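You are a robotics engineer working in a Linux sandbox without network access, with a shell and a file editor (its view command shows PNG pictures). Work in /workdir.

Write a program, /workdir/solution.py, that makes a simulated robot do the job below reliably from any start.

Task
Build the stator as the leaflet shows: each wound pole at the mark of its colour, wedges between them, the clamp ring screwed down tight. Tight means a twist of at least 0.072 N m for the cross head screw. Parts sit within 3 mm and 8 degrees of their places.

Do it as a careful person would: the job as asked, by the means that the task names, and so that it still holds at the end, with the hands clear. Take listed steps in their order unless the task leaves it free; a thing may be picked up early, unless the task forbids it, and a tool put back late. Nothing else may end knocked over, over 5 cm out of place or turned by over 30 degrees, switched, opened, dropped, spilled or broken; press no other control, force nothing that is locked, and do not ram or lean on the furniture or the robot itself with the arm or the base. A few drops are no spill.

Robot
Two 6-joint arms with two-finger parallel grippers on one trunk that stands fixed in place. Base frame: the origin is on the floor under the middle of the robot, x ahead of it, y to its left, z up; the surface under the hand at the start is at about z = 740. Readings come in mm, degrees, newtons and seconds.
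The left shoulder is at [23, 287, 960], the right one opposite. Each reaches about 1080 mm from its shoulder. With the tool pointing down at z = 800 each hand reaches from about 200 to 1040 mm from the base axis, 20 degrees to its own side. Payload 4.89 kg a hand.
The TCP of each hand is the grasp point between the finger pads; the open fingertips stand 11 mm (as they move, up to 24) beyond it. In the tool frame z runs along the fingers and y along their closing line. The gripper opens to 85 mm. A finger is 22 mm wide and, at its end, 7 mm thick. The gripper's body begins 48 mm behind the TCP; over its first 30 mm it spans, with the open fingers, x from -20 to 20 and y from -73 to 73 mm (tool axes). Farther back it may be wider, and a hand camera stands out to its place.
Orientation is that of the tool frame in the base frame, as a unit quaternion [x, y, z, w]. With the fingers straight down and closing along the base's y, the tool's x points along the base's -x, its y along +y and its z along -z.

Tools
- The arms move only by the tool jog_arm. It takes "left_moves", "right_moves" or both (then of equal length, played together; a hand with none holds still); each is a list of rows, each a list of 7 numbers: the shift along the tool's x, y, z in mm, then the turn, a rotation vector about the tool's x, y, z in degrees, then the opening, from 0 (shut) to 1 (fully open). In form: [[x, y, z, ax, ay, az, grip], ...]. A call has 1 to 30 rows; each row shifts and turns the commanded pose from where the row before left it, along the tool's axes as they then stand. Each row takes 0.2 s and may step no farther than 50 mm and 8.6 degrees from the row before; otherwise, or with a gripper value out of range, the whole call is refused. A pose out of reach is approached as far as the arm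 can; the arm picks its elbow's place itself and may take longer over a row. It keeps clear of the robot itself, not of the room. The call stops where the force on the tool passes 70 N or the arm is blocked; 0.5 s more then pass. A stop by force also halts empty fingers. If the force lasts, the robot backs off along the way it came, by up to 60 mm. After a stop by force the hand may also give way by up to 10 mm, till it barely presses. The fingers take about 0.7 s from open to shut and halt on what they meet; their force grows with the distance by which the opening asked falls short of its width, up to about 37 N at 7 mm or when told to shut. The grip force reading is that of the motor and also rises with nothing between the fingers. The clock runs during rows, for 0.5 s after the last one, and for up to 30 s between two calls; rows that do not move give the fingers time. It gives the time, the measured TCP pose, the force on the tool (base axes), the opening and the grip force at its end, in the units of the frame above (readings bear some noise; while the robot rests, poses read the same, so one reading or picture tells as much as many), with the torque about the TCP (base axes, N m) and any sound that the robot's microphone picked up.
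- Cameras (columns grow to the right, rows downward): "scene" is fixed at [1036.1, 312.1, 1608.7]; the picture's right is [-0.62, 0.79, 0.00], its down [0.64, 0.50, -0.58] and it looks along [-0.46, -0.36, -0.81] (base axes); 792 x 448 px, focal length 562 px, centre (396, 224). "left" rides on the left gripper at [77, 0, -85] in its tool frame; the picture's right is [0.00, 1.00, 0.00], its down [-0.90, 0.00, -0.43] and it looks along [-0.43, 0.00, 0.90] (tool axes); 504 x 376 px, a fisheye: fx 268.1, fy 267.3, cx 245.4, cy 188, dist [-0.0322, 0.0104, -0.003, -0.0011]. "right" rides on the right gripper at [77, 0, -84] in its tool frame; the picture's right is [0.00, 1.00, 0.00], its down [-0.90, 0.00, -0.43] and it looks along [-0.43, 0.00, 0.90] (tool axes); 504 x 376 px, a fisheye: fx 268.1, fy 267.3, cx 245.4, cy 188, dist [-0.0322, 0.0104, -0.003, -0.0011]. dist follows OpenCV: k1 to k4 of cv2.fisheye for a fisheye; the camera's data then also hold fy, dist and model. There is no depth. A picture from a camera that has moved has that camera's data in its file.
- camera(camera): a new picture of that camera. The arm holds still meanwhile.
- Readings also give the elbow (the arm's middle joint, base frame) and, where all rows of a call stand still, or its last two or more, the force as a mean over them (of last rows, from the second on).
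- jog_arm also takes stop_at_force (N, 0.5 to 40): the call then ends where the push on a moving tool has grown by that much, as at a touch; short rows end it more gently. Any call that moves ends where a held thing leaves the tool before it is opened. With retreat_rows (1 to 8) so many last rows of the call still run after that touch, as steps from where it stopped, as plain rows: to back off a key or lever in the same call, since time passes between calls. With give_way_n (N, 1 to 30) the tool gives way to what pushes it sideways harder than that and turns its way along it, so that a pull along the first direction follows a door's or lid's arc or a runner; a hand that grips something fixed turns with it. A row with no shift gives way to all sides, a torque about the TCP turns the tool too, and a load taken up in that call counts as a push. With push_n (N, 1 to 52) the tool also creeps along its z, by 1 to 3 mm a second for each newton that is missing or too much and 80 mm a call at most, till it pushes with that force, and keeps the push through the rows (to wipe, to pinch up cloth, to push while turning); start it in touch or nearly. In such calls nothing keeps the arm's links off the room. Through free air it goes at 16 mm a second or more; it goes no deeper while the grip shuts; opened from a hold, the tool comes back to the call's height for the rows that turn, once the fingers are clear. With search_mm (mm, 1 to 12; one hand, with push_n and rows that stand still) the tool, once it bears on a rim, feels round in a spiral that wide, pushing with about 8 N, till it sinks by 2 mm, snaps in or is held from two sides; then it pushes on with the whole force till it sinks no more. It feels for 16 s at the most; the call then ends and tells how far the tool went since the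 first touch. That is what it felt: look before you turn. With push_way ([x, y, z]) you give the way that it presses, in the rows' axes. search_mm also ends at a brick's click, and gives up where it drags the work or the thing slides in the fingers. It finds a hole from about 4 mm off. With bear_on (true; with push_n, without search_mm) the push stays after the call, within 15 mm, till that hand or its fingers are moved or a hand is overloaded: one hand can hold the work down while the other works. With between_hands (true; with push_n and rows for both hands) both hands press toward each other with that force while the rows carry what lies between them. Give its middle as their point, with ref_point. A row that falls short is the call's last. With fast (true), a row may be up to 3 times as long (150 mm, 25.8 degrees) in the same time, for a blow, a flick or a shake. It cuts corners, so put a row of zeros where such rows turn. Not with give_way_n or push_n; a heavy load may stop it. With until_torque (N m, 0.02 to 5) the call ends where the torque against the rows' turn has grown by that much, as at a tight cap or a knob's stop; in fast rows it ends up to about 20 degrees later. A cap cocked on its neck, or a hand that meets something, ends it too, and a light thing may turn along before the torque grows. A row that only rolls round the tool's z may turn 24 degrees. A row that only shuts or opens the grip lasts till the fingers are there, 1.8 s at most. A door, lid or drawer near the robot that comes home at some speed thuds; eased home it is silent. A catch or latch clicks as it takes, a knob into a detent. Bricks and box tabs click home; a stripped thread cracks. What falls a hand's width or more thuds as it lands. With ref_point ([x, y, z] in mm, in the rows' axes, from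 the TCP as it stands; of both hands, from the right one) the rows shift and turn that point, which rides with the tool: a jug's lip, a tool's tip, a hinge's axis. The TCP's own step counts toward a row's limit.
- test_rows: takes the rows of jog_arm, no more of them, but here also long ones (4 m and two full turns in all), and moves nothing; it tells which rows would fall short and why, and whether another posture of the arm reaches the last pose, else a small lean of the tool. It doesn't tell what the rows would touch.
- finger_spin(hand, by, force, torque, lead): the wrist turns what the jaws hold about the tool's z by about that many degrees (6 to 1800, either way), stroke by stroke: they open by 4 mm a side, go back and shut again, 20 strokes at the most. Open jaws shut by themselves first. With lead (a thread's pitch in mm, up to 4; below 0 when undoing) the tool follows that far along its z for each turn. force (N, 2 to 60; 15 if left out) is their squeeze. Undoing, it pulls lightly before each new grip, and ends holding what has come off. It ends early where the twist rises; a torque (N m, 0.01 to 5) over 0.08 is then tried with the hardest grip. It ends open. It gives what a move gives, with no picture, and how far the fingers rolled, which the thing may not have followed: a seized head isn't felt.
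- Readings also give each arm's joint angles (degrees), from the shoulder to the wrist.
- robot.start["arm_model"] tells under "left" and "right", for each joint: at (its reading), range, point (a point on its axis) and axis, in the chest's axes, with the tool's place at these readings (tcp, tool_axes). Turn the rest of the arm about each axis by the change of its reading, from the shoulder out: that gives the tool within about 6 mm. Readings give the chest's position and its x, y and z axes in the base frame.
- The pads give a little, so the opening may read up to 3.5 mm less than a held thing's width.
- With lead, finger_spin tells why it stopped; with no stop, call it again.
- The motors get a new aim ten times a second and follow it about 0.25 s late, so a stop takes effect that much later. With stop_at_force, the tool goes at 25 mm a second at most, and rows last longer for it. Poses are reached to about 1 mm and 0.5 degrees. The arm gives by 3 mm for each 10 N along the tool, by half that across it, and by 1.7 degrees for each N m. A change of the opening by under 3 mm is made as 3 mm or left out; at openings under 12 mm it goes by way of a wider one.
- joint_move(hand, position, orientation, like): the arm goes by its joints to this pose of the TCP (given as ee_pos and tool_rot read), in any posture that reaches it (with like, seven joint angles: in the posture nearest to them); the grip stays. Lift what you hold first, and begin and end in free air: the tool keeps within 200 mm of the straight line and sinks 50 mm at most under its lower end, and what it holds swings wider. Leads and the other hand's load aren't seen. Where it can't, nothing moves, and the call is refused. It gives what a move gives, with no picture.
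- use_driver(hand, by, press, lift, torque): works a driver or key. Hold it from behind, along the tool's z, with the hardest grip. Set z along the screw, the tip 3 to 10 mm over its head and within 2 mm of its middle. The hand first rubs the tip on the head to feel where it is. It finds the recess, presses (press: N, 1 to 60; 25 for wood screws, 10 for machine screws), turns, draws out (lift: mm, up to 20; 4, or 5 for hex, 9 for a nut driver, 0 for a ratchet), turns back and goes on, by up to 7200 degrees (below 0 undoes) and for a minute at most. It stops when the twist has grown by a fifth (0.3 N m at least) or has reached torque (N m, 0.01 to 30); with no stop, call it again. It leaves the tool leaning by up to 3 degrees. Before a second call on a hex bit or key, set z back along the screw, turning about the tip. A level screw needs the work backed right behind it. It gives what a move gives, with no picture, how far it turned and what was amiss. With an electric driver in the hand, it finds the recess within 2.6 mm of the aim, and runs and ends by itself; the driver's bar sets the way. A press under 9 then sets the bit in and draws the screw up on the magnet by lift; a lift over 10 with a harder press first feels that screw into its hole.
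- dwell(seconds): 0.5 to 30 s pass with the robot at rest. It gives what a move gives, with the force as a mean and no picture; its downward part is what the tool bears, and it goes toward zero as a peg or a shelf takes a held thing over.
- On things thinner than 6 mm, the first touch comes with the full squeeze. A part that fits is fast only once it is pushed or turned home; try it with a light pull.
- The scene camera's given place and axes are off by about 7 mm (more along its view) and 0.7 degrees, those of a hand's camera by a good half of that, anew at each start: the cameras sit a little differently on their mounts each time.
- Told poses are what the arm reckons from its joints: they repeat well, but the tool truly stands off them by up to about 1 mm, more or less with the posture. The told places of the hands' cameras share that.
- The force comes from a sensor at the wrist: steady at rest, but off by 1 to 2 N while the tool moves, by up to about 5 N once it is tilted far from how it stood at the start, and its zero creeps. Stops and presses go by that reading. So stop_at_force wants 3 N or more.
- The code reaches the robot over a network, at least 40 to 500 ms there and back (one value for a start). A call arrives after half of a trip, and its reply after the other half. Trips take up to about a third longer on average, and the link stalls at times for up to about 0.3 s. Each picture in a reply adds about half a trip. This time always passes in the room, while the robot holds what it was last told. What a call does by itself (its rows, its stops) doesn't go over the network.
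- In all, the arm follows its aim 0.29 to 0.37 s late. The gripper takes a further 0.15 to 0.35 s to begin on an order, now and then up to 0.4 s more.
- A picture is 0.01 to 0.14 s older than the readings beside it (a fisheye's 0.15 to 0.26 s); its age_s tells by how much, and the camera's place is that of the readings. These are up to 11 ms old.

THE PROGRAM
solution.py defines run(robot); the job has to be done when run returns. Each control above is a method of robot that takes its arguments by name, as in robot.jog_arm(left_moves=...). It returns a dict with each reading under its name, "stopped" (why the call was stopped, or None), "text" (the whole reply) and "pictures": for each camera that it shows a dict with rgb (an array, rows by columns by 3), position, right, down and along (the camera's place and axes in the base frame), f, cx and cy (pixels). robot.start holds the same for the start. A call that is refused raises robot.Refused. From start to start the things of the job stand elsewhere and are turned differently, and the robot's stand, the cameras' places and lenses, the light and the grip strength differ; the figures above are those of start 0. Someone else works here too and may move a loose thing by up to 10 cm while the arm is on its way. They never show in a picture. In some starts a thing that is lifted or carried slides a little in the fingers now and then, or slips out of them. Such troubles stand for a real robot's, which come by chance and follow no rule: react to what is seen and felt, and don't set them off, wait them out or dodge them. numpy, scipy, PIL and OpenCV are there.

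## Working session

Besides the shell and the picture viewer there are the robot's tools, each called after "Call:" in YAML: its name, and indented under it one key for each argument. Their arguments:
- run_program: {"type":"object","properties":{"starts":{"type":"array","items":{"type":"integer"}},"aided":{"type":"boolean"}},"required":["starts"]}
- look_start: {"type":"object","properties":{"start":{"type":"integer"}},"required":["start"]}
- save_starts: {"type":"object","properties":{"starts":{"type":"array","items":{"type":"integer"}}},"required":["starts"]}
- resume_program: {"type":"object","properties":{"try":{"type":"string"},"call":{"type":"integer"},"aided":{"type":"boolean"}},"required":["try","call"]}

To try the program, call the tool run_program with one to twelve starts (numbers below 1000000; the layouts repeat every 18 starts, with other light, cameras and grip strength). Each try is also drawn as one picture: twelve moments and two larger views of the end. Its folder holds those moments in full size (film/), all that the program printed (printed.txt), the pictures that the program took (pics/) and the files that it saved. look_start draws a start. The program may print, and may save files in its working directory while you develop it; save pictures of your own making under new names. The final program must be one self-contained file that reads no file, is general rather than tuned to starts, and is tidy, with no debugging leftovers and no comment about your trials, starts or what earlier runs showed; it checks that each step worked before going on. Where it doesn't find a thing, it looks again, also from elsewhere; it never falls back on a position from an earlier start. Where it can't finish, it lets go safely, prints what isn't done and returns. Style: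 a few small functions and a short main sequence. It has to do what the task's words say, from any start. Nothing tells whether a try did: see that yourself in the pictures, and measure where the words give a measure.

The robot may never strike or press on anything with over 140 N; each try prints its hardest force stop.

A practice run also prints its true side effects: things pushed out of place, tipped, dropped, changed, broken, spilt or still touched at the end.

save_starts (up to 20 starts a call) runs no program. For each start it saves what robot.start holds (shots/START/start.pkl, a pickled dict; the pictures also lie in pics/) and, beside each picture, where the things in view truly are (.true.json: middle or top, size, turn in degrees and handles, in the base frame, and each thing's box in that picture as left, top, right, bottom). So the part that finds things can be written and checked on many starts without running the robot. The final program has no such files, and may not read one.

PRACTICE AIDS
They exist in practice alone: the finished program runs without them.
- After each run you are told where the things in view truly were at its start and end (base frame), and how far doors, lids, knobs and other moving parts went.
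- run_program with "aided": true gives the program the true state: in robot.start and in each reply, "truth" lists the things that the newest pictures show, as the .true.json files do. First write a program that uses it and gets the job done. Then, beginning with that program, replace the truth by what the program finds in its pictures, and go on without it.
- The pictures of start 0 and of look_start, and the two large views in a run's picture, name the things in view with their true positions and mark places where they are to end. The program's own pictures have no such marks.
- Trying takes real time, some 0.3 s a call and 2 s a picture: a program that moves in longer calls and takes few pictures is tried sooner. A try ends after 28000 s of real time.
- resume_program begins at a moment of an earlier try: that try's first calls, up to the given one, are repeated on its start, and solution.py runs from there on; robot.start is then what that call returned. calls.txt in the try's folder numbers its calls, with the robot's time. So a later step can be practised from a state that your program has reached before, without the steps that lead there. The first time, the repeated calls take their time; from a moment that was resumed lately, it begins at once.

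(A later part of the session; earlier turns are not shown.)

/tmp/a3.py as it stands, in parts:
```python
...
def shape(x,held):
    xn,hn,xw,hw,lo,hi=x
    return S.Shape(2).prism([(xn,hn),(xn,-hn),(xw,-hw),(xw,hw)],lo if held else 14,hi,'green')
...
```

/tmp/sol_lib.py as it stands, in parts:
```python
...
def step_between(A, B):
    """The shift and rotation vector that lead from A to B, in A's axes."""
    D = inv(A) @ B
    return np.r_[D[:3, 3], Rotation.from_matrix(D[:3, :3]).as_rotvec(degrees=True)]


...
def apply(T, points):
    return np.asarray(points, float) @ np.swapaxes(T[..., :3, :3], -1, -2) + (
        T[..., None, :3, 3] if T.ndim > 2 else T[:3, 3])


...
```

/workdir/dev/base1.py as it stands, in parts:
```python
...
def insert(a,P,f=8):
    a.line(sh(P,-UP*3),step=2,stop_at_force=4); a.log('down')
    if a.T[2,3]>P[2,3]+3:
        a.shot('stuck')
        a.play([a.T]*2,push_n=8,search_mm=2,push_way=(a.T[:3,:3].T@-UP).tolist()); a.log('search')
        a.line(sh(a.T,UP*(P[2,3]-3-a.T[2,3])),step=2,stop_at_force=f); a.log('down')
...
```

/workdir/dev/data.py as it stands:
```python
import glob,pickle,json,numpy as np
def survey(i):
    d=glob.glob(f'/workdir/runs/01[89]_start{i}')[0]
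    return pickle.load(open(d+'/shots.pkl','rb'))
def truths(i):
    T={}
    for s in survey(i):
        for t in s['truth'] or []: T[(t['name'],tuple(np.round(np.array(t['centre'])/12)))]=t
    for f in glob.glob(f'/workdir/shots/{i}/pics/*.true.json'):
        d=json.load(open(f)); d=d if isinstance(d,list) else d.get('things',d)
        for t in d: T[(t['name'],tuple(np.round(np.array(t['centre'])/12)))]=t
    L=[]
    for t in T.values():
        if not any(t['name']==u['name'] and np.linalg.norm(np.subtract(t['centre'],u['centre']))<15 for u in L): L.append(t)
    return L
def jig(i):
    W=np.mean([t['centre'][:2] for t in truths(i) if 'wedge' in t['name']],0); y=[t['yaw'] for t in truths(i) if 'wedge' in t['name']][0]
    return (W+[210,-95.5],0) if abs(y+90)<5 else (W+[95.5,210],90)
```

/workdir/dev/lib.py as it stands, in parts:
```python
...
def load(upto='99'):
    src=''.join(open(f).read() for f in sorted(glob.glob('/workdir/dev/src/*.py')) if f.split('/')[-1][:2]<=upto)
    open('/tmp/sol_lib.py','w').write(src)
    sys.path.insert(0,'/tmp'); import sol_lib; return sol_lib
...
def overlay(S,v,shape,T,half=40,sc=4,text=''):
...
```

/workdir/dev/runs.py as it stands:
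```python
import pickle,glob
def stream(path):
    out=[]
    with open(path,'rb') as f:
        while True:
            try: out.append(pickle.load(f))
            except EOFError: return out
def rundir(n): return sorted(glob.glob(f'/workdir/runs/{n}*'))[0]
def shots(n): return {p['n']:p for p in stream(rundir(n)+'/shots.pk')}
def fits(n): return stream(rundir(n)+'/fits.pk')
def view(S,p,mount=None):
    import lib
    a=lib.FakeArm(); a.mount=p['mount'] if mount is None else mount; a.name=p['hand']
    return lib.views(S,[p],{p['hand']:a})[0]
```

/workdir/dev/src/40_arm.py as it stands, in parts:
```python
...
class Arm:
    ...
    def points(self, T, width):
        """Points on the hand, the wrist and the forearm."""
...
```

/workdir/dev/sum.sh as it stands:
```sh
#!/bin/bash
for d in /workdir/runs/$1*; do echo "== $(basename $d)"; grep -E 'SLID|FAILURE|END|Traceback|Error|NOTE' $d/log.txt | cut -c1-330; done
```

Call:
run_program:
  starts: [0,3,6,7,8,9,10,11,12,13,14,15]
  aided: true

```text
start 0: the simulator could not run this start; take another

start 3: the program ran to its end; ended at 663 s after 366 calls; force stops 0; side effects: none; picture: runs/027_start3/film.png
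truly, at the start (base frame, mm): insulating disc middle [812.0, -221.0, 749.0], turned -141.0 degrees; red wound pole middle [817.0, -105.0, 768.0], turned -95.0 degrees; yellow wound pole middle [889.0, -87.0, 768.0], turned -95.0 degrees; blue wound pole middle [942.0, -69.0, 768.0], turned -83.0 degrees; red wound pole middle [743.0, 104.0, 768.0], turned -107.0 degrees; yellow wound pole middle [817.0, 9.0, 768.0], turned -75.0 degrees; blue wound pole middle [836.0, 95.0, 768.0], turned -100.0 degrees; slot wedge middle [500.0, 6.0, 771.0], turned -90.0 degrees; slot wedge middle [450.0, 6.0, 771.0], turned -90.0 degrees; slot wedge middle [400.0, 6.0, 771.0], turned -90.0 degrees; slot wedge middle [500.0, -44.0, 771.0], turned -90.0 degrees; slot wedge middle [450.0, -44.0, 771.0], turned -90.0 degrees; slot wedge middle [400.0, -44.0, 771.0], turned -90.0 degrees; clamp ring middle [432.0, -197.0, 745.0], turned 169.0 degrees; cross head screw middle [506.0, 75.0, 753.0], turned -180.0 degrees; cross head screw middle [470.0, 75.0, 753.0], turned -180.0 degrees
truly, at the end (base frame, mm): insulating disc middle [660.0, -114.0, 757.0], turned -140.0 degrees; red wound pole middle [618.0, -115.0, 778.0], turned 179.0 degrees; yellow wound pole middle [681.0, -79.0, 778.0], turned 60.0 degrees; blue wound pole middle [639.0, -79.0, 778.0], turned 119.0 degrees; red wound pole middle [702.0, -115.0, 778.0], turned 0.0 degrees; yellow wound pole middle [639.0, -152.0, 778.0], turned -121.0 degrees; blue wound pole middle [682.0, -151.0, 778.0], turned -60.0 degrees; slot wedge middle [660.0, -158.0, 777.0], turned -90.0 degrees; slot wedge middle [698.0, -137.0, 777.0], turned -30.0 degrees; slot wedge middle [698.0, -93.0, 777.0], turned 32.0 degrees; slot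 wedge middle [623.0, -137.0, 777.0], turned -151.0 degrees; slot wedge middle [622.0, -93.0, 777.0], turned 150.0 degrees; slot wedge middle [660.0, -71.0, 777.0], turned 90.0 degrees; clamp ring middle [660.0, -124.0, 793.0], turned 180.0 degrees; cross head screw middle [594.0, -77.0, 794.0], turned 156.0 degrees; cross head screw middle [660.0, -191.0, 794.0], turned 149.0 degrees

start 6: the program ran to its end; ended at 906 s after 416 calls; force stops 0; side effects: none; picture: runs/027_start6/film.png
truly, at the start (base frame, mm): insulating disc middle [926.0, 73.0, 749.0], turned 135.0 degrees; red wound pole middle [703.0, -10.0, 768.0], turned 17.0 degrees; yellow wound pole middle [802.0, 149.0, 768.0], turned -11.0 degrees; blue wound pole middle [824.0, 250.0, 768.0], turned -1.0 degrees; red wound pole middle [792.0, 59.0, 768.0], turned 5.0 degrees; yellow wound pole middle [733.0, 68.0, 768.0], turned 56.0 degrees; blue wound pole middle [738.0, 219.0, 768.0], turned 7.0 degrees; slot wedge middle [744.0, -250.0, 771.0], turned 0.0 degrees; slot wedge middle [744.0, -300.0, 771.0], turned 0.0 degrees; slot wedge middle [744.0, -350.0, 771.0], turned 0.0 degrees; slot wedge middle [794.0, -250.0, 771.0], turned 0.0 degrees; slot wedge middle [794.0, -300.0, 771.0], turned 0.0 degrees; slot wedge middle [794.0, -350.0, 771.0], turned 0.0 degrees; clamp ring middle [942.0, -299.0, 745.0], turned -24.0 degrees; cross head screw middle [675.0, -244.0, 753.0], turned -90.0 degrees; cross head screw middle [675.0, -280.0, 753.0], turned -90.0 degrees
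truly, at the end (base frame, mm): insulating disc middle [865.0, -90.0, 757.0], turned 104.0 degrees; red wound pole middle [865.0, -49.0, 778.0], turned 89.0 degrees; yellow wound pole middle [901.0, -111.0, 778.0], turned -30.0 degrees; blue wound pole middle [901.0, -69.0, 778.0], turned 30.0 degrees; red wound pole middle [865.0, -132.0, 778.0], turned -91.0 degrees; yellow wound pole middle [829.0, -70.0, 778.0], turned 150.0 degrees; blue wound pole middle [828.0, -112.0, 778.0], turned -150.0 degrees; slot wedge middle [887.0, -128.0, 777.0], turned -60.0 degrees; slot wedge middle [887.0, -52.0, 777.0], turned 60.0 degrees; slot wedge middle [910.0, -90.0, 777.0], turned 0.0 degrees; slot wedge middle [843.0, -129.0, 777.0], turned -120.0 degrees; slot wedge middle [843.0, -52.0, 777.0], turned 119.0 degrees; slot wedge middle [821.0, -90.0, 777.0], turned -180.0 degrees; clamp ring middle [860.0, -82.0, 793.0], turned 30.0 degrees; cross head screw middle [827.0, -156.0, 794.0], turned -85.0 degrees; cross head screw middle [827.0, -25.0, 794.0], turned -60.0 degrees

start 7: the program did not end by itself; ended at 60 s after 36 calls; force stops 0; side effects: none; picture: runs/027_start7/film.png
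truly, at the start (base frame, mm): insulating disc middle [698.0, 54.0, 749.0], turned -167.0 degrees; red wound pole middle [815.0, -69.0, 768.0], turned -75.0 degrees; yellow wound pole middle [885.0, -75.0, 768.0], turned -20.0 degrees; blue wound pole middle [991.0, -68.0, 768.0], turned -65.0 degrees; red wound pole middle [816.0, 12.0, 768.0], turned -84.0 degrees; yellow wound pole middle [875.0, 51.0, 768.0], turned -63.0 degrees; blue wound pole middle [992.0, -9.0, 768.0], turned -28.0 degrees; slot wedge middle [500.0, 5.0, 771.0], turned -90.0 degrees; slot wedge middle [450.0, 5.0, 771.0], turned -90.0 degrees; slot wedge middle [400.0, 5.0, 771.0], turned -90.0 degrees; slot wedge middle [500.0, -45.0, 771.0], turned -90.0 degrees; slot wedge middle [450.0, -45.0, 771.0], turned -90.0 degrees; slot wedge middle [400.0, -45.0, 771.0], turned -90.0 degrees; clamp ring middle [428.0, -200.0, 745.0], turned -111.0 degrees; cross head screw middle [506.0, 75.0, 753.0], turned 180.0 degrees; cross head screw middle [470.0, 75.0, 753.0], turned 180.0 degrees
truly, at the end (base frame, mm): insulating disc middle [698.0, 54.0, 749.0], turned -167.0 degrees; red wound pole middle [815.0, -69.0, 768.0], turned -75.0 degrees; yellow wound pole middle [885.0, -75.0, 768.0], turned -20.0 degrees; blue wound pole middle [991.0, -68.0, 768.0], turned -65.0 degrees; red wound pole middle [816.0, 12.0, 768.0], turned -84.0 degrees; yellow wound pole middle [875.0, 51.0, 768.0], turned -63.0 degrees; blue wound pole middle [992.0, -9.0, 768.0], turned -28.0 degrees; slot wedge middle [500.0, 5.0, 771.0], turned -90.0 degrees; slot wedge middle [450.0, 5.0, 771.0], turned -90.0 degrees; slot wedge middle [400.0, 5.0, 771.0], turned -90.0 degrees; slot wedge middle [500.0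, -45.0, 771.0], turned -90.0 degrees; slot wedge middle [450.0, -45.0, 771.0], turned -90.0 degrees; slot wedge middle [400.0, -45.0, 771.0], turned -90.0 degrees; clamp ring middle [428.0, -200.0, 745.0], turned -111.0 degrees; cross head screw middle [506.0, 75.0, 753.0], turned 180.0 degrees; cross head screw middle [470.0, 75.0, 753.0], turned 180.0 degrees

start 8: the simulator could not run this start; take another

start 9: the program ran to its end; ended at 1268 s after 705 calls; force stops 0; side effects: none; picture: runs/027_start9/film.png
truly, at the start (base frame, mm): insulating disc middle [941.0, 81.0, 749.0], turned -81.0 degrees; red wound pole middle [710.0, 2.0, 768.0], turned -28.0 degrees; yellow wound pole middle [697.0, 119.0, 768.0], turned 31.0 degrees; blue wound pole middle [815.0, 110.0, 768.0], turned -9.0 degrees; red wound pole middle [846.0, 42.0, 768.0], turned 8.0 degrees; yellow wound pole middle [692.0, 62.0, 768.0], turned 0.0 degrees; blue wound pole middle [843.0, 256.0, 768.0], turned -6.0 degrees; slot wedge middle [745.0, -250.0, 771.0], turned 0.0 degrees; slot wedge middle [745.0, -300.0, 771.0], turned 0.0 degrees; slot wedge middle [745.0, -350.0, 771.0], turned 0.0 degrees; slot wedge middle [795.0, -250.0, 771.0], turned 0.0 degrees; slot wedge middle [795.0, -300.0, 771.0], turned 0.0 degrees; slot wedge middle [795.0, -350.0, 771.0], turned 0.0 degrees; clamp ring middle [940.0, -287.0, 745.0], turned -28.0 degrees; cross head screw middle [675.0, -244.0, 753.0], turned -90.0 degrees; cross head screw middle [675.0, -280.0, 753.0], turned -90.0 degrees
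truly, at the end (base frame, mm): insulating disc middle [865.0, -90.0, 757.0], turned -110.0 degrees; red wound pole middle [865.0, -132.0, 778.0], turned -92.0 degrees; yellow wound pole middle [829.0, -69.0, 778.0], turned 150.0 degrees; blue wound pole middle [829.0, -111.0, 778.0], turned -150.0 degrees; red wound pole middle [846.0, 42.0, 768.0], turned 9.0 degrees; yellow wound pole middle [902.0, -111.0, 778.0], turned -31.0 degrees; blue wound pole middle [902.0, -69.0, 778.0], turned 30.0 degrees; slot wedge middle [910.0, -89.0, 777.0], turned 0.0 degrees; slot wedge middle [821.0, -90.0, 777.0], turned -180.0 degrees; slot wedge middle [886.0, -52.0, 777.0], turned 60.0 degrees; slot wedge middle [844.0, -129.0, 777.0], turned -121.0 degrees; slot wedge middle [888.0, -128.0, 777.0], turned -61.0 degrees; slot wedge middle [844.0, -52.0, 777.0], turned 122.0 degrees; clamp ring middle [860.0, -83.0, 793.0], turned 30.0 degrees
Looking again: the yellow pole is not where it was.
Looking again: the blue pole does not go in.
Looking again: the screw does not go in.

start 10: the program ran to its end; ended at 632 s after 363 calls; force stops 0; side effects: none; picture: runs/027_start10/film.png
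truly, at the start (base frame, mm): insulating disc middle [822.0, -206.0, 749.0], turned -178.0 degrees; red wound pole middle [695.0, 35.0, 768.0], turned -104.0 degrees; yellow wound pole middle [861.0, -85.0, 768.0], turned -84.0 degrees; blue wound pole middle [839.0, 47.0, 768.0], turned 175.0 degrees; red wound pole middle [791.0, -20.0, 768.0], turned 137.0 degrees; yellow wound pole middle [892.0, 24.0, 768.0], turned -99.0 degrees; blue wound pole middle [988.0, 36.0, 768.0], turned -122.0 degrees; slot wedge middle [500.0, 5.0, 771.0], turned -90.0 degrees; slot wedge middle [450.0, 5.0, 771.0], turned -90.0 degrees; slot wedge middle [400.0, 5.0, 771.0], turned -90.0 degrees; slot wedge middle [500.0, -45.0, 771.0], turned -90.0 degrees; slot wedge middle [450.0, -45.0, 771.0], turned -90.0 degrees; slot wedge middle [400.0, -45.0, 771.0], turned -90.0 degrees; clamp ring middle [460.0, -191.0, 745.0], turned -119.0 degrees; cross head screw middle [506.0, 75.0, 753.0], turned 180.0 degrees; cross head screw middle [470.0, 75.0, 753.0], turned 180.0 degrees
truly, at the end (base frame, mm): insulating disc middle [660.0, -115.0, 757.0], turned -178.0 degrees; red wound pole middle [703.0, -115.0, 778.0], turned 0.0 degrees; yellow wound pole middle [682.0, -78.0, 778.0], turned 60.0 degrees; blue wound pole middle [639.0, -79.0, 778.0], turned 120.0 degrees; red wound pole middle [618.0, -115.0, 778.0], turned -180.0 degrees; yellow wound pole middle [639.0, -151.0, 778.0], turned -120.0 degrees; blue wound pole middle [681.0, -152.0, 778.0], turned -60.0 degrees; slot wedge middle [660.0, -159.0, 777.0], turned -90.0 degrees; slot wedge middle [622.0, -93.0, 777.0], turned 148.0 degrees; slot wedge middle [661.0, -71.0, 777.0], turned 91.0 degrees; slot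 wedge middle [621.0, -136.0, 777.0], turned -148.0 degrees; slot wedge middle [697.0, -137.0, 777.0], turned -30.0 degrees; slot wedge middle [698.0, -93.0, 777.0], turned 30.0 degrees; clamp ring middle [668.0, -111.0, 793.0], turned -60.0 degrees

start 11: the simulator could not run this start; take another

start 12: the program ran to its end; ended at 754 s after 399 calls; force stops 0; side effects: none; picture: runs/027_start12/film.png
truly, at the start (base frame, mm): insulating disc middle [852.0, -177.0, 749.0], turned 178.0 degrees; red wound pole middle [706.0, 62.0, 768.0], turned -77.0 degrees; yellow wound pole middle [871.0, -57.0, 768.0], turned -102.0 degrees; blue wound pole middle [816.0, -77.0, 768.0], turned -84.0 degrees; red wound pole middle [758.0, 17.0, 768.0], turned -94.0 degrees; yellow wound pole middle [866.0, 15.0, 768.0], turned -64.0 degrees; blue wound pole middle [964.0, -121.0, 768.0], turned -88.0 degrees; slot wedge middle [500.0, 5.0, 771.0], turned -90.0 degrees; slot wedge middle [450.0, 5.0, 771.0], turned -90.0 degrees; slot wedge middle [400.0, 5.0, 771.0], turned -90.0 degrees; slot wedge middle [500.0, -45.0, 771.0], turned -90.0 degrees; slot wedge middle [450.0, -45.0, 771.0], turned -90.0 degrees; slot wedge middle [400.0, -45.0, 771.0], turned -90.0 degrees; clamp ring middle [436.0, -205.0, 745.0], turned -109.0 degrees; cross head screw middle [506.0, 75.0, 753.0], turned 180.0 degrees; cross head screw middle [470.0, 75.0, 753.0], turned 180.0 degrees
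truly, at the end (base frame, mm): insulating disc middle [660.0, -115.0, 757.0], turned 178.0 degrees; red wound pole middle [618.0, -115.0, 778.0], turned -179.0 degrees; yellow wound pole middle [682.0, -78.0, 778.0], turned 60.0 degrees; blue wound pole middle [682.0, -152.0, 778.0], turned -60.0 degrees; red wound pole middle [702.0, -115.0, 778.0], turned 0.0 degrees; yellow wound pole middle [639.0, -152.0, 778.0], turned -120.0 degrees; blue wound pole middle [639.0, -78.0, 778.0], turned 120.0 degrees; slot wedge middle [660.0, -159.0, 777.0], turned -89.0 degrees; slot wedge middle [699.0, -137.0, 777.0], turned -29.0 degrees; slot wedge middle [621.0, -93.0, 777.0], turned 150.0 degrees; slot wedge middle [623.0, -137.0, 777.0], turned -150.0 degrees; slot wedge middle [659.0, -71.0, 777.0], turned 90.0 degrees; slot wedge middle [698.0, -93.0, 777.0], turned 30.0 degrees; clamp ring middle [668.0, -111.0, 793.0], turned -60.0 degrees; cross head screw middle [594.0, -77.0, 794.0], turned 152.0 degrees; cross head screw middle [660.0, -191.0, 794.0], turned 150.0 degrees
Looking again: the fingers did not get round the blue pole.

start 13: the program ran to its end; ended at 684 s after 376 calls; force stops 0; side effects: none; picture: runs/027_start13/film.png
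truly, at the start (base frame, mm): insulating disc middle [837.0, -196.0, 749.0], turned -156.0 degrees; red wound pole middle [701.0, 44.0, 768.0], turned -85.0 degrees; yellow wound pole middle [810.0, -72.0, 768.0], turned -97.0 degrees; blue wound pole middle [942.0, -73.0, 768.0], turned -70.0 degrees; red wound pole middle [693.0, 98.0, 768.0], turned -78.0 degrees; yellow wound pole middle [885.0, -78.0, 768.0], turned -79.0 degrees; blue wound pole middle [861.0, -7.0, 768.0], turned -130.0 degrees; slot wedge middle [500.0, 6.0, 771.0], turned -90.0 degrees; slot wedge middle [450.0, 6.0, 771.0], turned -90.0 degrees; slot wedge middle [400.0, 6.0, 771.0], turned -90.0 degrees; slot wedge middle [500.0, -44.0, 771.0], turned -90.0 degrees; slot wedge middle [450.0, -44.0, 771.0], turned -90.0 degrees; slot wedge middle [400.0, -44.0, 771.0], turned -90.0 degrees; clamp ring middle [456.0, -197.0, 745.0], turned -110.0 degrees; cross head screw middle [506.0, 75.0, 753.0], turned -180.0 degrees; cross head screw middle [470.0, 75.0, 753.0], turned -180.0 degrees
truly, at the end (base frame, mm): insulating disc middle [660.0, -115.0, 757.0], turned -155.0 degrees; red wound pole middle [601.0, 6.0, 768.0], turned -43.0 degrees; yellow wound pole middle [639.0, -151.0, 778.0], turned -120.0 degrees; blue wound pole middle [681.0, -151.0, 778.0], turned -60.0 degrees; red wound pole middle [703.0, -115.0, 778.0], turned 0.0 degrees; yellow wound pole middle [682.0, -78.0, 778.0], turned 60.0 degrees; blue wound pole middle [639.0, -79.0, 778.0], turned 120.0 degrees; slot wedge middle [698.0, -137.0, 777.0], turned -30.0 degrees; slot wedge middle [621.0, -94.0, 777.0], turned 150.0 degrees; slot wedge middle [698.0, -93.0, 777.0], turned 30.0 degrees; slot wedge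 middle [660.0, -159.0, 777.0], turned -90.0 degrees; slot wedge middle [622.0, -136.0, 777.0], turned -154.0 degrees; slot wedge middle [660.0, -71.0, 777.0], turned 91.0 degrees; clamp ring middle [668.0, -110.0, 793.0], turned -60.0 degrees; cross head screw middle [661.0, -240.0, 743.0], turned 21.0 degrees; cross head screw middle [594.0, -77.0, 794.0], turned 151.0 degrees

start 14: the program ran to its end; ended at 879 s after 417 calls; force stops 0; side effects: none; picture: runs/027_start14/film.png
truly, at the start (base frame, mm): insulating disc middle [905.0, -214.0, 749.0], turned 87.0 degrees; red wound pole middle [792.0, -36.0, 768.0], turned -102.0 degrees; yellow wound pole middle [854.0, 13.0, 768.0], turned -100.0 degrees; blue wound pole middle [1051.0, -140.0, 768.0], turned -76.0 degrees; red wound pole middle [741.0, 56.0, 768.0], turned -94.0 degrees; yellow wound pole middle [861.0, -77.0, 768.0], turned -119.0 degrees; blue wound pole middle [995.0, 29.0, 768.0], turned -112.0 degrees; slot wedge middle [550.0, -44.0, 771.0], turned -90.0 degrees; slot wedge middle [500.0, -44.0, 771.0], turned -90.0 degrees; slot wedge middle [450.0, -44.0, 771.0], turned -90.0 degrees; slot wedge middle [550.0, -94.0, 771.0], turned -90.0 degrees; slot wedge middle [500.0, -94.0, 771.0], turned -90.0 degrees; slot wedge middle [450.0, -94.0, 771.0], turned -90.0 degrees; clamp ring middle [502.0, -243.0, 745.0], turned -128.0 degrees; cross head screw middle [556.0, 25.0, 753.0], turned -180.0 degrees; cross head screw middle [520.0, 25.0, 753.0], turned -180.0 degrees
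truly, at the end (base frame, mm): insulating disc middle [710.0, -165.0, 757.0], turned 87.0 degrees; red wound pole middle [668.0, -165.0, 778.0], turned 180.0 degrees; yellow wound pole middle [689.0, -201.0, 778.0], turned -120.0 degrees; blue wound pole middle [689.0, -129.0, 778.0], turned 120.0 degrees; red wound pole middle [736.0, 15.0, 756.0], turned 83.0 degrees; yellow wound pole middle [893.0, -161.0, 768.0], turned -118.0 degrees; blue wound pole middle [731.0, -202.0, 778.0], turned -60.0 degrees; slot wedge middle [710.0, -121.0, 777.0], turned 90.0 degrees; slot wedge middle [748.0, -144.0, 777.0], turned 33.0 degrees; slot wedge middle [748.0, -187.0, 777.0], turned -31.0 degrees; slot wedge middle [672.0, -142.0, 777.0], turned 150.0 degrees; slot wedge middle [672.0, -186.0, 777.0], turned -149.0 degrees; slot wedge middle [710.0, -209.0, 777.0], turned -90.0 degrees; clamp ring middle [709.0, -174.0, 793.0], turned -180.0 degrees; cross head screw middle [644.0, -127.0, 794.0], turned 148.0 degrees
Looking again: the yellow pole is not where it was.
Looking again: the fingers did not get round the blue pole.

start 15: the program ran to its end; ended at 1348 s after 745 calls; force stops 0; side effects: none; picture: runs/027_start15/film.png
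truly, at the start (base frame, mm): insulating disc middle [833.0, -225.0, 749.0], turned 164.0 degrees; red wound pole middle [817.0, -115.0, 768.0], turned -18.0 degrees; yellow wound pole middle [873.0, -123.0, 768.0], turned -105.0 degrees; blue wound pole middle [949.0, -128.0, 768.0], turned -137.0 degrees; red wound pole middle [806.0, -33.0, 768.0], turned -67.0 degrees; yellow wound pole middle [844.0, 37.0, 768.0], turned -20.0 degrees; blue wound pole middle [994.0, -58.0, 768.0], turned -92.0 degrees; slot wedge middle [500.0, -44.0, 771.0], turned -90.0 degrees; slot wedge middle [450.0, -44.0, 771.0], turned -90.0 degrees; slot wedge middle [400.0, -44.0, 771.0], turned -90.0 degrees; slot wedge middle [500.0, -94.0, 771.0], turned -90.0 degrees; slot wedge middle [450.0, -94.0, 771.0], turned -90.0 degrees; slot wedge middle [400.0, -94.0, 771.0], turned -90.0 degrees; clamp ring middle [452.0, -231.0, 745.0], turned -161.0 degrees; cross head screw middle [506.0, 25.0, 753.0], turned -180.0 degrees; cross head screw middle [470.0, 25.0, 753.0], turned -180.0 degrees
truly, at the end (base frame, mm): insulating disc middle [660.0, -164.0, 757.0], turned 164.0 degrees; red wound pole middle [703.0, -165.0, 778.0], turned 0.0 degrees; yellow wound pole middle [639.0, -202.0, 778.0], turned -120.0 degrees; blue wound pole middle [681.0, -201.0, 778.0], turned -60.0 degrees; red wound pole middle [618.0, -165.0, 778.0], turned -179.0 degrees; yellow wound pole middle [681.0, -128.0, 778.0], turned 60.0 degrees; blue wound pole middle [639.0, -129.0, 778.0], turned 120.0 degrees; slot wedge middle [622.0, -186.0, 777.0], turned -150.0 degrees; slot wedge middle [622.0, -143.0, 777.0], turned 150.0 degrees; slot wedge middle [698.0, -143.0, 777.0], turned 30.0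 degrees; slot wedge middle [660.0, -208.0, 777.0], turned -90.0 degrees; slot wedge middle [698.0, -187.0, 777.0], turned -30.0 degrees; slot wedge middle [659.0, -121.0, 777.0], turned 90.0 degrees; clamp ring middle [660.0, -174.0, 793.0], turned -180.0 degrees
Looking again: the red pole is not where it was.
Looking again: the blue pole does not go in.
Looking again: the blue pole does not go in.
```

```bash
cd /workdir; dev/sum.sh 027 | cut -c1-260; for s in 0 8 11; do tail -2 runs/027_start$s/log.txt | cut -c1-200; ls runs/027_start$s; done; free -g | head -2
```

```text
== 027_start0
== 027_start10
[338 591s] NOTE seen slid screw [2.2, -1.5, -0.4, -3.8, -6.5, 0.0]
[355 617s] NOTE seen slid screw [-0.9, -0.2, -4.2, 1.0, 1.8, 0.0]
[363 632s] END
== 027_start11
== 027_start12
[161 314s] FAILURE the fingers did not get round the blue pole
[399 754s] END
== 027_start13
[46 90s] NOTE seen slid disc [-0.1, -1.4, 2.2, 0.5, 0.3, 0.0]
[62 116s] SLID red pole set_in/travel tool [-2.5, -29.4, 80.2] base [12.3, 27.0, -80.1] tilt 0 -> 0 at [687.0, 7.0, 768.0] w 0.0
[62 116s] FAILURE the red pole slipped out of the fingers
[64 118s] NOTE landed [674.3, -18.2, 890.3] [([687.0, 7.0, 768.0], -103.0, 0, [740.0, 797.0]), ([693.0, 98.0, 768.0], -78.0, 0, [740.0, 797.0])]
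[75 136s] NOTE seen slid red pole [-0.8, 0.9, -2.6, -0.0, -0.0, -0.0]
[77 143s] SLID red pole set_in/lower tool [1.5, -0.7, 2.6] base [0.7, -1.5, -2.6] tilt 0 -> 0 at [703.0, -115.0, 778.0] w 12.1
[259 483s] NOTE seen slid wedge [-0.6, 1.9, -4.6, -2.3, 0.0, 0.0]
[322 597s] NOTE seen slid screw [-0.9, 6.8, -1.8, 20.6, -0.0, -0.0]
[329 607s] NOTE seen slid screw [0.9, 2.5, -3.9, 6.3, 0.0, -0.0]
[376 684s] END
== 027_start14
[80 171s] FAILURE the red pole slipped out of the fingers
[82 173s] NOTE landed [741.4, 56.9, 835.7] [([736.0, 15.0, 756.0], 83.0, 90, [740.0, 772.0])]
[86 178s] FAILURE the yellow pole is not where it was
[129 288s] SLID yellow pole set_in/travel tool [1.6, -0.6, 80.6] base [-1.4, -0.2, -80.6] tilt 0 -> 0 at [893.0, -161.0, 768.0] w 0.0
[129 288s] FAILURE the yellow pole slipped out of the fingers
[131 290s] NOTE landed [895.0, -158.9, 890.6] [([893.0, -161.0, 768.0], -118.0, 0, [740.0, 797.0])]
[140 308s] FAILURE the fingers did not get round the blue pole
[168 377s] NOTE seen slid blue pole [-0.5, -1.5, 0.3, -4.0, 0.0, -0.0]
[198 446s] SLID blue pole set_in/travel tool [2.2, 0.1, 1.5] base [-0.5, 0.1, -2.6] tilt 0 -> 1 at [625.0, -314.0, 795.0] w 12.0
[199 446s] NOTE seen slid blue pole [-0.3, -4.3, -2.2, -4.2, 0.0, -0.0]
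[291 632s] NOTE seen slid wedge [-0.2, 0.1, -3.0, -2.0, 0.0, -0.0]
[356 767s] SLID clamp ring set_in/travel tool [-1.6, -0.3, 3.7] base [0.3, -0.9, -4.0] tilt 0 -> 3 at [711.0, -173.0, 829.0] w 13.2
[357 767s] NOTE seen slid clamp ring [-0.0, 0.2, -5.5, 0.9, 0.5, 0.0]
[417 879s] END
== 027_start15
[58 118s] FAILURE the red pole is not where it was
[182 380s] NOTE seen slid blue pole [-0.1, -11.5, 6.4, -11.8, -0.0, -0.1]
[279 528s] NOTE seen slid blue pole [0.0, 0.4, 3.5, 0.7, 0.0, -0.0]
[306 572s] NOTE seen slid blue pole [0.6, 2.7, 0.9, 3.2, 0.0, 0.0]
[311 580s] NOTE seen slid blue pole [-0.1, -2.1, 0.5, -2.5, -0.0, 0.0]
[317 591s] FAILURE the blue pole does not go in
[347 666s] NOTE seen slid blue pole [-0.3, -12.3, 11.4, -12.5, -0.0, -0.0]
[413 759s] SLID blue pole bring/set_in tool [1.2, -0.9, -2.2] base [1.0, -0.5, 2.4] tilt 0 -> 13 at [633.0, -127.0, 841.0] w 12.0
[504 903s] FAILURE the blue pole does not go in
[683 1244s] NOTE seen slid clamp ring [1.4, 0.8, 2.1, 0.0, 0.0, 0.0]
[745 1348s] END
== 027_start3
[286 532s] NOTE seen slid wedge [-0.4, -2.5, -3.4, 2.0, 0.0, -0.0]
[366 663s] END
== 027_start6
[201 459s] NOTE seen slid blue pole [-0.7, -12.8, 10.0, -13.8, -0.0, -0.1]
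[206 467s] NOTE seen slid blue pole [0.4, 11.8, -2.8, 13.3, 0.0, -0.0]
[212 480s] NOTE seen slid blue pole [-0.0, -13.5, -8.5, -10.1, -0.0, -0.0]
[216 487s] NOTE seen slid blue pole [-0.2, 11.8, 8.7, 10.3, 0.0, -0.0]
[223 502s] SLID blue pole set_in/lower tool [-1.4, 0.7, 3.7] base [-0.7, -0.0, -3.9] tilt 1 -> 1 at [828.0, -110.0, 809.0] w 11.9
[225 504s] NOTE seen slid blue pole [0.4, -0.5, -3.8, -0.6, -0.0, -0.0]
[407 885s] NOTE seen slid screw [2.8, -4.3, -9.4, 7.9, 4.6, 0.1]
[416 905s] END
== 027_start7
== 027_start8
== 027_start9
[107 218s] FAILURE the red pole slipped out of the fingers
[109 219s] NOTE landed [844.5, 42.3, 837.3] [([846.0, 42.0, 768.0], 9.0, 0, [740.0, 797.0])]
[115 234s] FAILURE the yellow pole is not where it was
[180 370s] SLID blue pole set_in/travel tool [-0.1, -0.7, 4.4] base [1.2, -0.6, -4.2] tilt 0 -> 3 at [829.0, -113.0, 846.0] w 11.9
[181 370s] NOTE seen slid blue pole [0.6, -20.7, -7.5, -18.5, 0.0, 0.1]
[237 463s] NOTE seen slid blue pole [-0.1, -6.1, 3.9, -6.1, 0.0, 0.0]
[256 500s] FAILURE the blue pole does not go in
[361 724s] SLID wedge set_in/travel tool [-0.4, -0.8, 2.7] base [0.7, -0.6, -2.7] tilt 1 -> 0 at [842.0, -53.0, 845.0] w 13.9
[386 769s] SLID wedge bring/set_in tool [0.2, 1.1, 2.4] base [1.1, 0.2, -2.4] tilt 0 -> 0 at [822.0, -92.0, 831.0] w 13.9
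[426 841s] SLID wedge set_in/travel tool [0.1, -0.8, 2.7] base [0.1, -1.0, -2.6] tilt 1 -> 0 at [886.0, -51.0, 844.0] w 13.9
[427 841s] NOTE seen slid wedge [-0.2, 1.8, -3.3, 2.0, -0.0, 0.0]
[444 872s] NOTE seen slid clamp ring [1.2, 0.4, 2.3, -1.0, -0.6, -0.0]
[496 958s] NOTE seen slid screw [-2.5, -1.8, 3.2, -4.0, 6.9, 0.0]
[629 1146s] FAILURE the screw does not go in
[666 1209s] NOTE seen slid screw [-2.2, -0.1, 2.1, -2.7, 4.6, 0.0]
[684 1234s] NOTE seen slid screw [-0.0, 0.5, 1.2, 5.7, -9.9, -0.0]
[692 1245s] NOTE seen slid screw [-2.0, -2.4, 3.3, -5.1, 8.8, -0.0]
[705 1268s] END
[109 209s]   mv bring/release r 1  [640.5, -150.8, 845.8] F [0.2, -0.1, -0.5] Mz 0.0 w 20.5  
[110 210s]   mv bring/release r 1  [640.6, -150.5, 870.7] F [-0.3, 0.2, -0.1] Mz 0.0 w 20.5  
fits.pk
log.txt
moves.pk
pics
printed.txt
shots.pk
solution.py
state35.pkl
state53.pkl
state70.pkl
state88.pkl
[125 234s]   mv set_in/lower r 24 {'stop_at_force': 4} [866.4, -130.9, 842.9] F [-1.0, 0.1, -2.8] Mz -0.02 w 11.9 stopped in row 12 (right hand): the force on the tool changed by as much as was asked;
[126 236s]   mv bring/set_in r 5  [867.0, -131.5, 890.4] F [0.0, 0.1, -2.8] Mz -0.04 w 11.9  
fits.pk
log.txt
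moves.pk
pics
printed.txt
shots.pk
solution.py
state101.pkl
state36.pkl
state55.pkl
state79.pkl
[93 199s]   mv set_in/lower l 24 {'stop_at_force': 4} [863.7, 50.9, 841.3] F [-0.5, 0.3, -1.8] Mz -0.01 w 11.9 stopped in row 14 (left hand): the force on the tool changed by as much as was asked; the
[94 201s]   mv bring/set_in l 5  [864.5, 50.7, 890.2] F [-0.2, 0.6, -2.7] Mz -0.03 w 11.9  
fits.pk
log.txt
moves.pk
pics
printed.txt
shots.pk
solution.py
state36.pkl
state58.pkl
state78.pkl
               total        used        free      shared  buff/cache   available
Mem:               3           0           2           0           1           3
```

```bash
cd /workdir/dev; cat > inhand.py <<'E'
import sys,glob; sys.path.insert(0,'/workdir/dev')
import runs,numpy as np
def cases(prefixes,names=None):
    """(run, shot, [fits]) for every in-hand look"""
    out=[]
    for pre in prefixes:
        for d in sorted(glob.glob(f'/workdir/runs/{pre}*')):
            run=d.split('/')[-1]
            try: F=runs.stream(d+'/fits.pk'); sh={p['n']:p for p in runs.stream(d+'/shots.pk')}
            except Exception as e: continue
            by={}
            for f in F:
                if f['who'].endswith('see_held') and f['name']!='driver' and (names is None or f['name'].split()[-1] in names): by.setdefault(f['pics'][0],[]).append(f)
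            out+=[(run,sh[n],fs) for n,fs in by.items() if n in sh]
    return out
def truth(S,p,name,T):
    k=[k for k in S.PARTS if k.name==name][0]; c=S.apply(T,(k.shape.points.min(0)+k.shape.points.max(0))/2)
    L=[t for t in p['truth'] or [] if name.split()[0] in t['name'] and name.split()[-1] in t['name'] and np.linalg.norm(t['centre']-c)<25]
    return min(L,key=lambda t:np.linalg.norm(t['centre']-c),default=None)
def chosen(fs,lead=0.04):
    b=fs[0]
    for f in fs[1:]:
        if f['s']>b['s']+lead: b=f
    return b
E
cat > /tmp/c1.py <<'E'
import sys; sys.path.insert(0,'/workdir/dev')
import lib,runs,inhand,numpy as np,cv2
S=lib.load(); K={k.name:k for k in S.PARTS}
ims=[]
for run,p,fs in inhand.cases(['026','027'],sys.argv[1].split(',')):
    b=inhand.chosen(fs)
    if b is fs[0]: continue
    t=inhand.truth(S,p,b['name'],fs[0]['T']); v=runs.view(S,p); sh=K[b['name']].shape
    print(run,p['n'],b['name'],[round(f['s'],2) for f in fs],np.round(S.step_between(fs[0]['R'],b['R']),1).tolist(),t and (t['tilt'],round(t['foot_top_z'][0]-fs[0]['R'][2,3],1)))
    h=int(sys.argv[2])
    if len(ims)<24: ims+=[lib.overlay(S,v,sh,fs[0]['R'],h,120//h,f"{run[9:]} {p['n']} {fs[0]['s']:.2f}"),lib.overlay(S,v,sh,b['R'],h,120//h,f"{b['s']:.2f}")]
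ims+=[ims[0]*0]*(-len(ims)%8)
cv2.imwrite('/tmp/o.png',np.vstack([np.hstack(ims[i:i+8]) for i in range(0,len(ims),8)])[...,::-1])
E
OMP_NUM_THREADS=1 python3 /tmp/c1.py pole 60
```

```text
027_start10 23 yellow pole [np.float64(0.5), np.float64(0.55), np.float64(0.55)] [0.0, 0.3, 1.4, -0.1, -0.0, 0.0] (0, np.float64(0.4))
027_start13 18 red pole [np.float64(0.59), np.float64(0.63), np.float64(0.63)] [-0.0, 1.3, -2.6, -0.0, -0.0, -0.0] (0, np.float64(-2.0))
027_start13 31 blue pole [np.float64(0.51), np.float64(0.59), np.float64(0.58)] [-0.5, 0.0, 0.7, -0.0, -1.1, 0.0] (2, np.float64(0.1))
027_start14 40 blue pole [np.float64(0.6), np.float64(0.62), np.float64(0.64)] [-0.0, -2.2, 0.3, -4.0, 0.0, -0.0] (1, np.float64(0.2))
027_start14 46 blue pole [np.float64(0.57), np.float64(0.68), np.float64(0.68)] [0.0, -1.4, -2.2, -4.2, 0.0, -0.0] (1, np.float64(-3.0))
027_start15 38 blue pole [np.float64(0.46), np.float64(0.59), np.float64(0.59)] [-0.0, -10.5, 6.4, -11.8, -0.0, -0.1] (1, np.float64(-0.5))
027_start15 41 blue pole [np.float64(0.53), np.float64(0.57), np.float64(0.57)] [0.0, -0.3, -0.0, -0.4, -0.0, 0.0] (12, np.float64(-6.9))
027_start15 58 blue pole [np.float64(0.49), np.float64(0.52), np.float64(0.53)] [0.0, 0.7, 3.5, 0.7, 0.0, -0.0] (12, np.float64(-7.1))
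027_start15 59 blue pole [np.float64(0.48), np.float64(0.55), np.float64(0.58)] [0.0, 0.5, -0.6, 0.6, 0.0, 0.0] (12, np.float64(-10.0))
027_start15 61 blue pole [np.float64(0.49), np.float64(0.54), np.float64(0.54)] [0.0, -0.3, -0.5, -0.4, -0.0, 0.0] (11, np.float64(-9.4))
027_start15 64 blue pole [np.float64(0.48), np.float64(0.54), np.float64(0.56)] [-0.0, 3.1, 0.8, 3.2, 0.0, 0.0] (11, np.float64(-9.5))
027_start15 65 blue pole [np.float64(0.49), np.float64(0.57), np.float64(0.59)] [0.0, -2.3, 0.5, -2.5, -0.0, 0.0] (8, np.float64(-10.2))
027_start15 73 blue pole [np.float64(0.5), np.float64(0.57), np.float64(0.57)] [-0.0, -11.3, 11.4, -12.5, -0.0, -0.0] (0, np.float64(-0.1))
027_start15 108 blue pole [np.float64(0.66), np.float64(0.71), np.float64(0.72)] [-0.0, -0.5, 0.2, -0.5, 0.0, -0.0] (1, np.float64(-0.7))
027_start6 38 blue pole [np.float64(0.4), np.float64(0.47), np.float64(0.48)] [-0.0, -9.5, 10.0, -13.8, -0.0, -0.1] (1, np.float64(-0.4))
027_start6 39 blue pole [np.float64(0.42), np.float64(0.47), np.float64(0.51)] [-0.0, 11.3, -2.8, 13.3, 0.0, -0.0] (14, np.float64(-10.4))
027_start6 40 blue pole [np.float64(0.4), np.float64(0.44), np.float64(0.45)] [0.1, -13.6, -8.5, -10.1, -0.0, -0.0] (1, np.float64(-4.8))
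027_start6 41 blue pole [np.float64(0.47), np.float64(0.44), np.float64(0.51)] [-0.0, 11.8, 8.7, 10.3, 0.0, -0.0] (11, np.float64(3.9))
027_start6 42 blue pole [np.float64(0.43), np.float64(0.51), np.float64(0.49)] [0.0, -0.4, 1.0, -0.8, -0.0, 0.0] (0, np.float64(-1.7))
027_start6 43 blue pole [np.float64(0.39), np.float64(0.52), np.float64(0.52)] [0.0, -1.2, -3.8, -0.6, -0.0, -0.0] (1, np.float64(-6.7))
027_start9 33 yellow pole [np.float64(0.62), np.float64(0.66), np.float64(0.66)] [0.0, -1.0, 2.0, 0.1, 0.0, -0.0] (0, np.float64(0.5))
027_start9 36 blue pole [np.float64(0.45), np.float64(0.5), np.float64(0.55)] [-0.0, -22.2, -7.5, -18.5, 0.0, 0.1] (3, np.float64(-5.3))
027_start9 48 blue pole [np.float64(0.53), np.float64(0.55), np.float64(0.58)] [0.0, -5.7, 3.9, -6.1, 0.0, 0.0] (23, np.float64(5.4))
```

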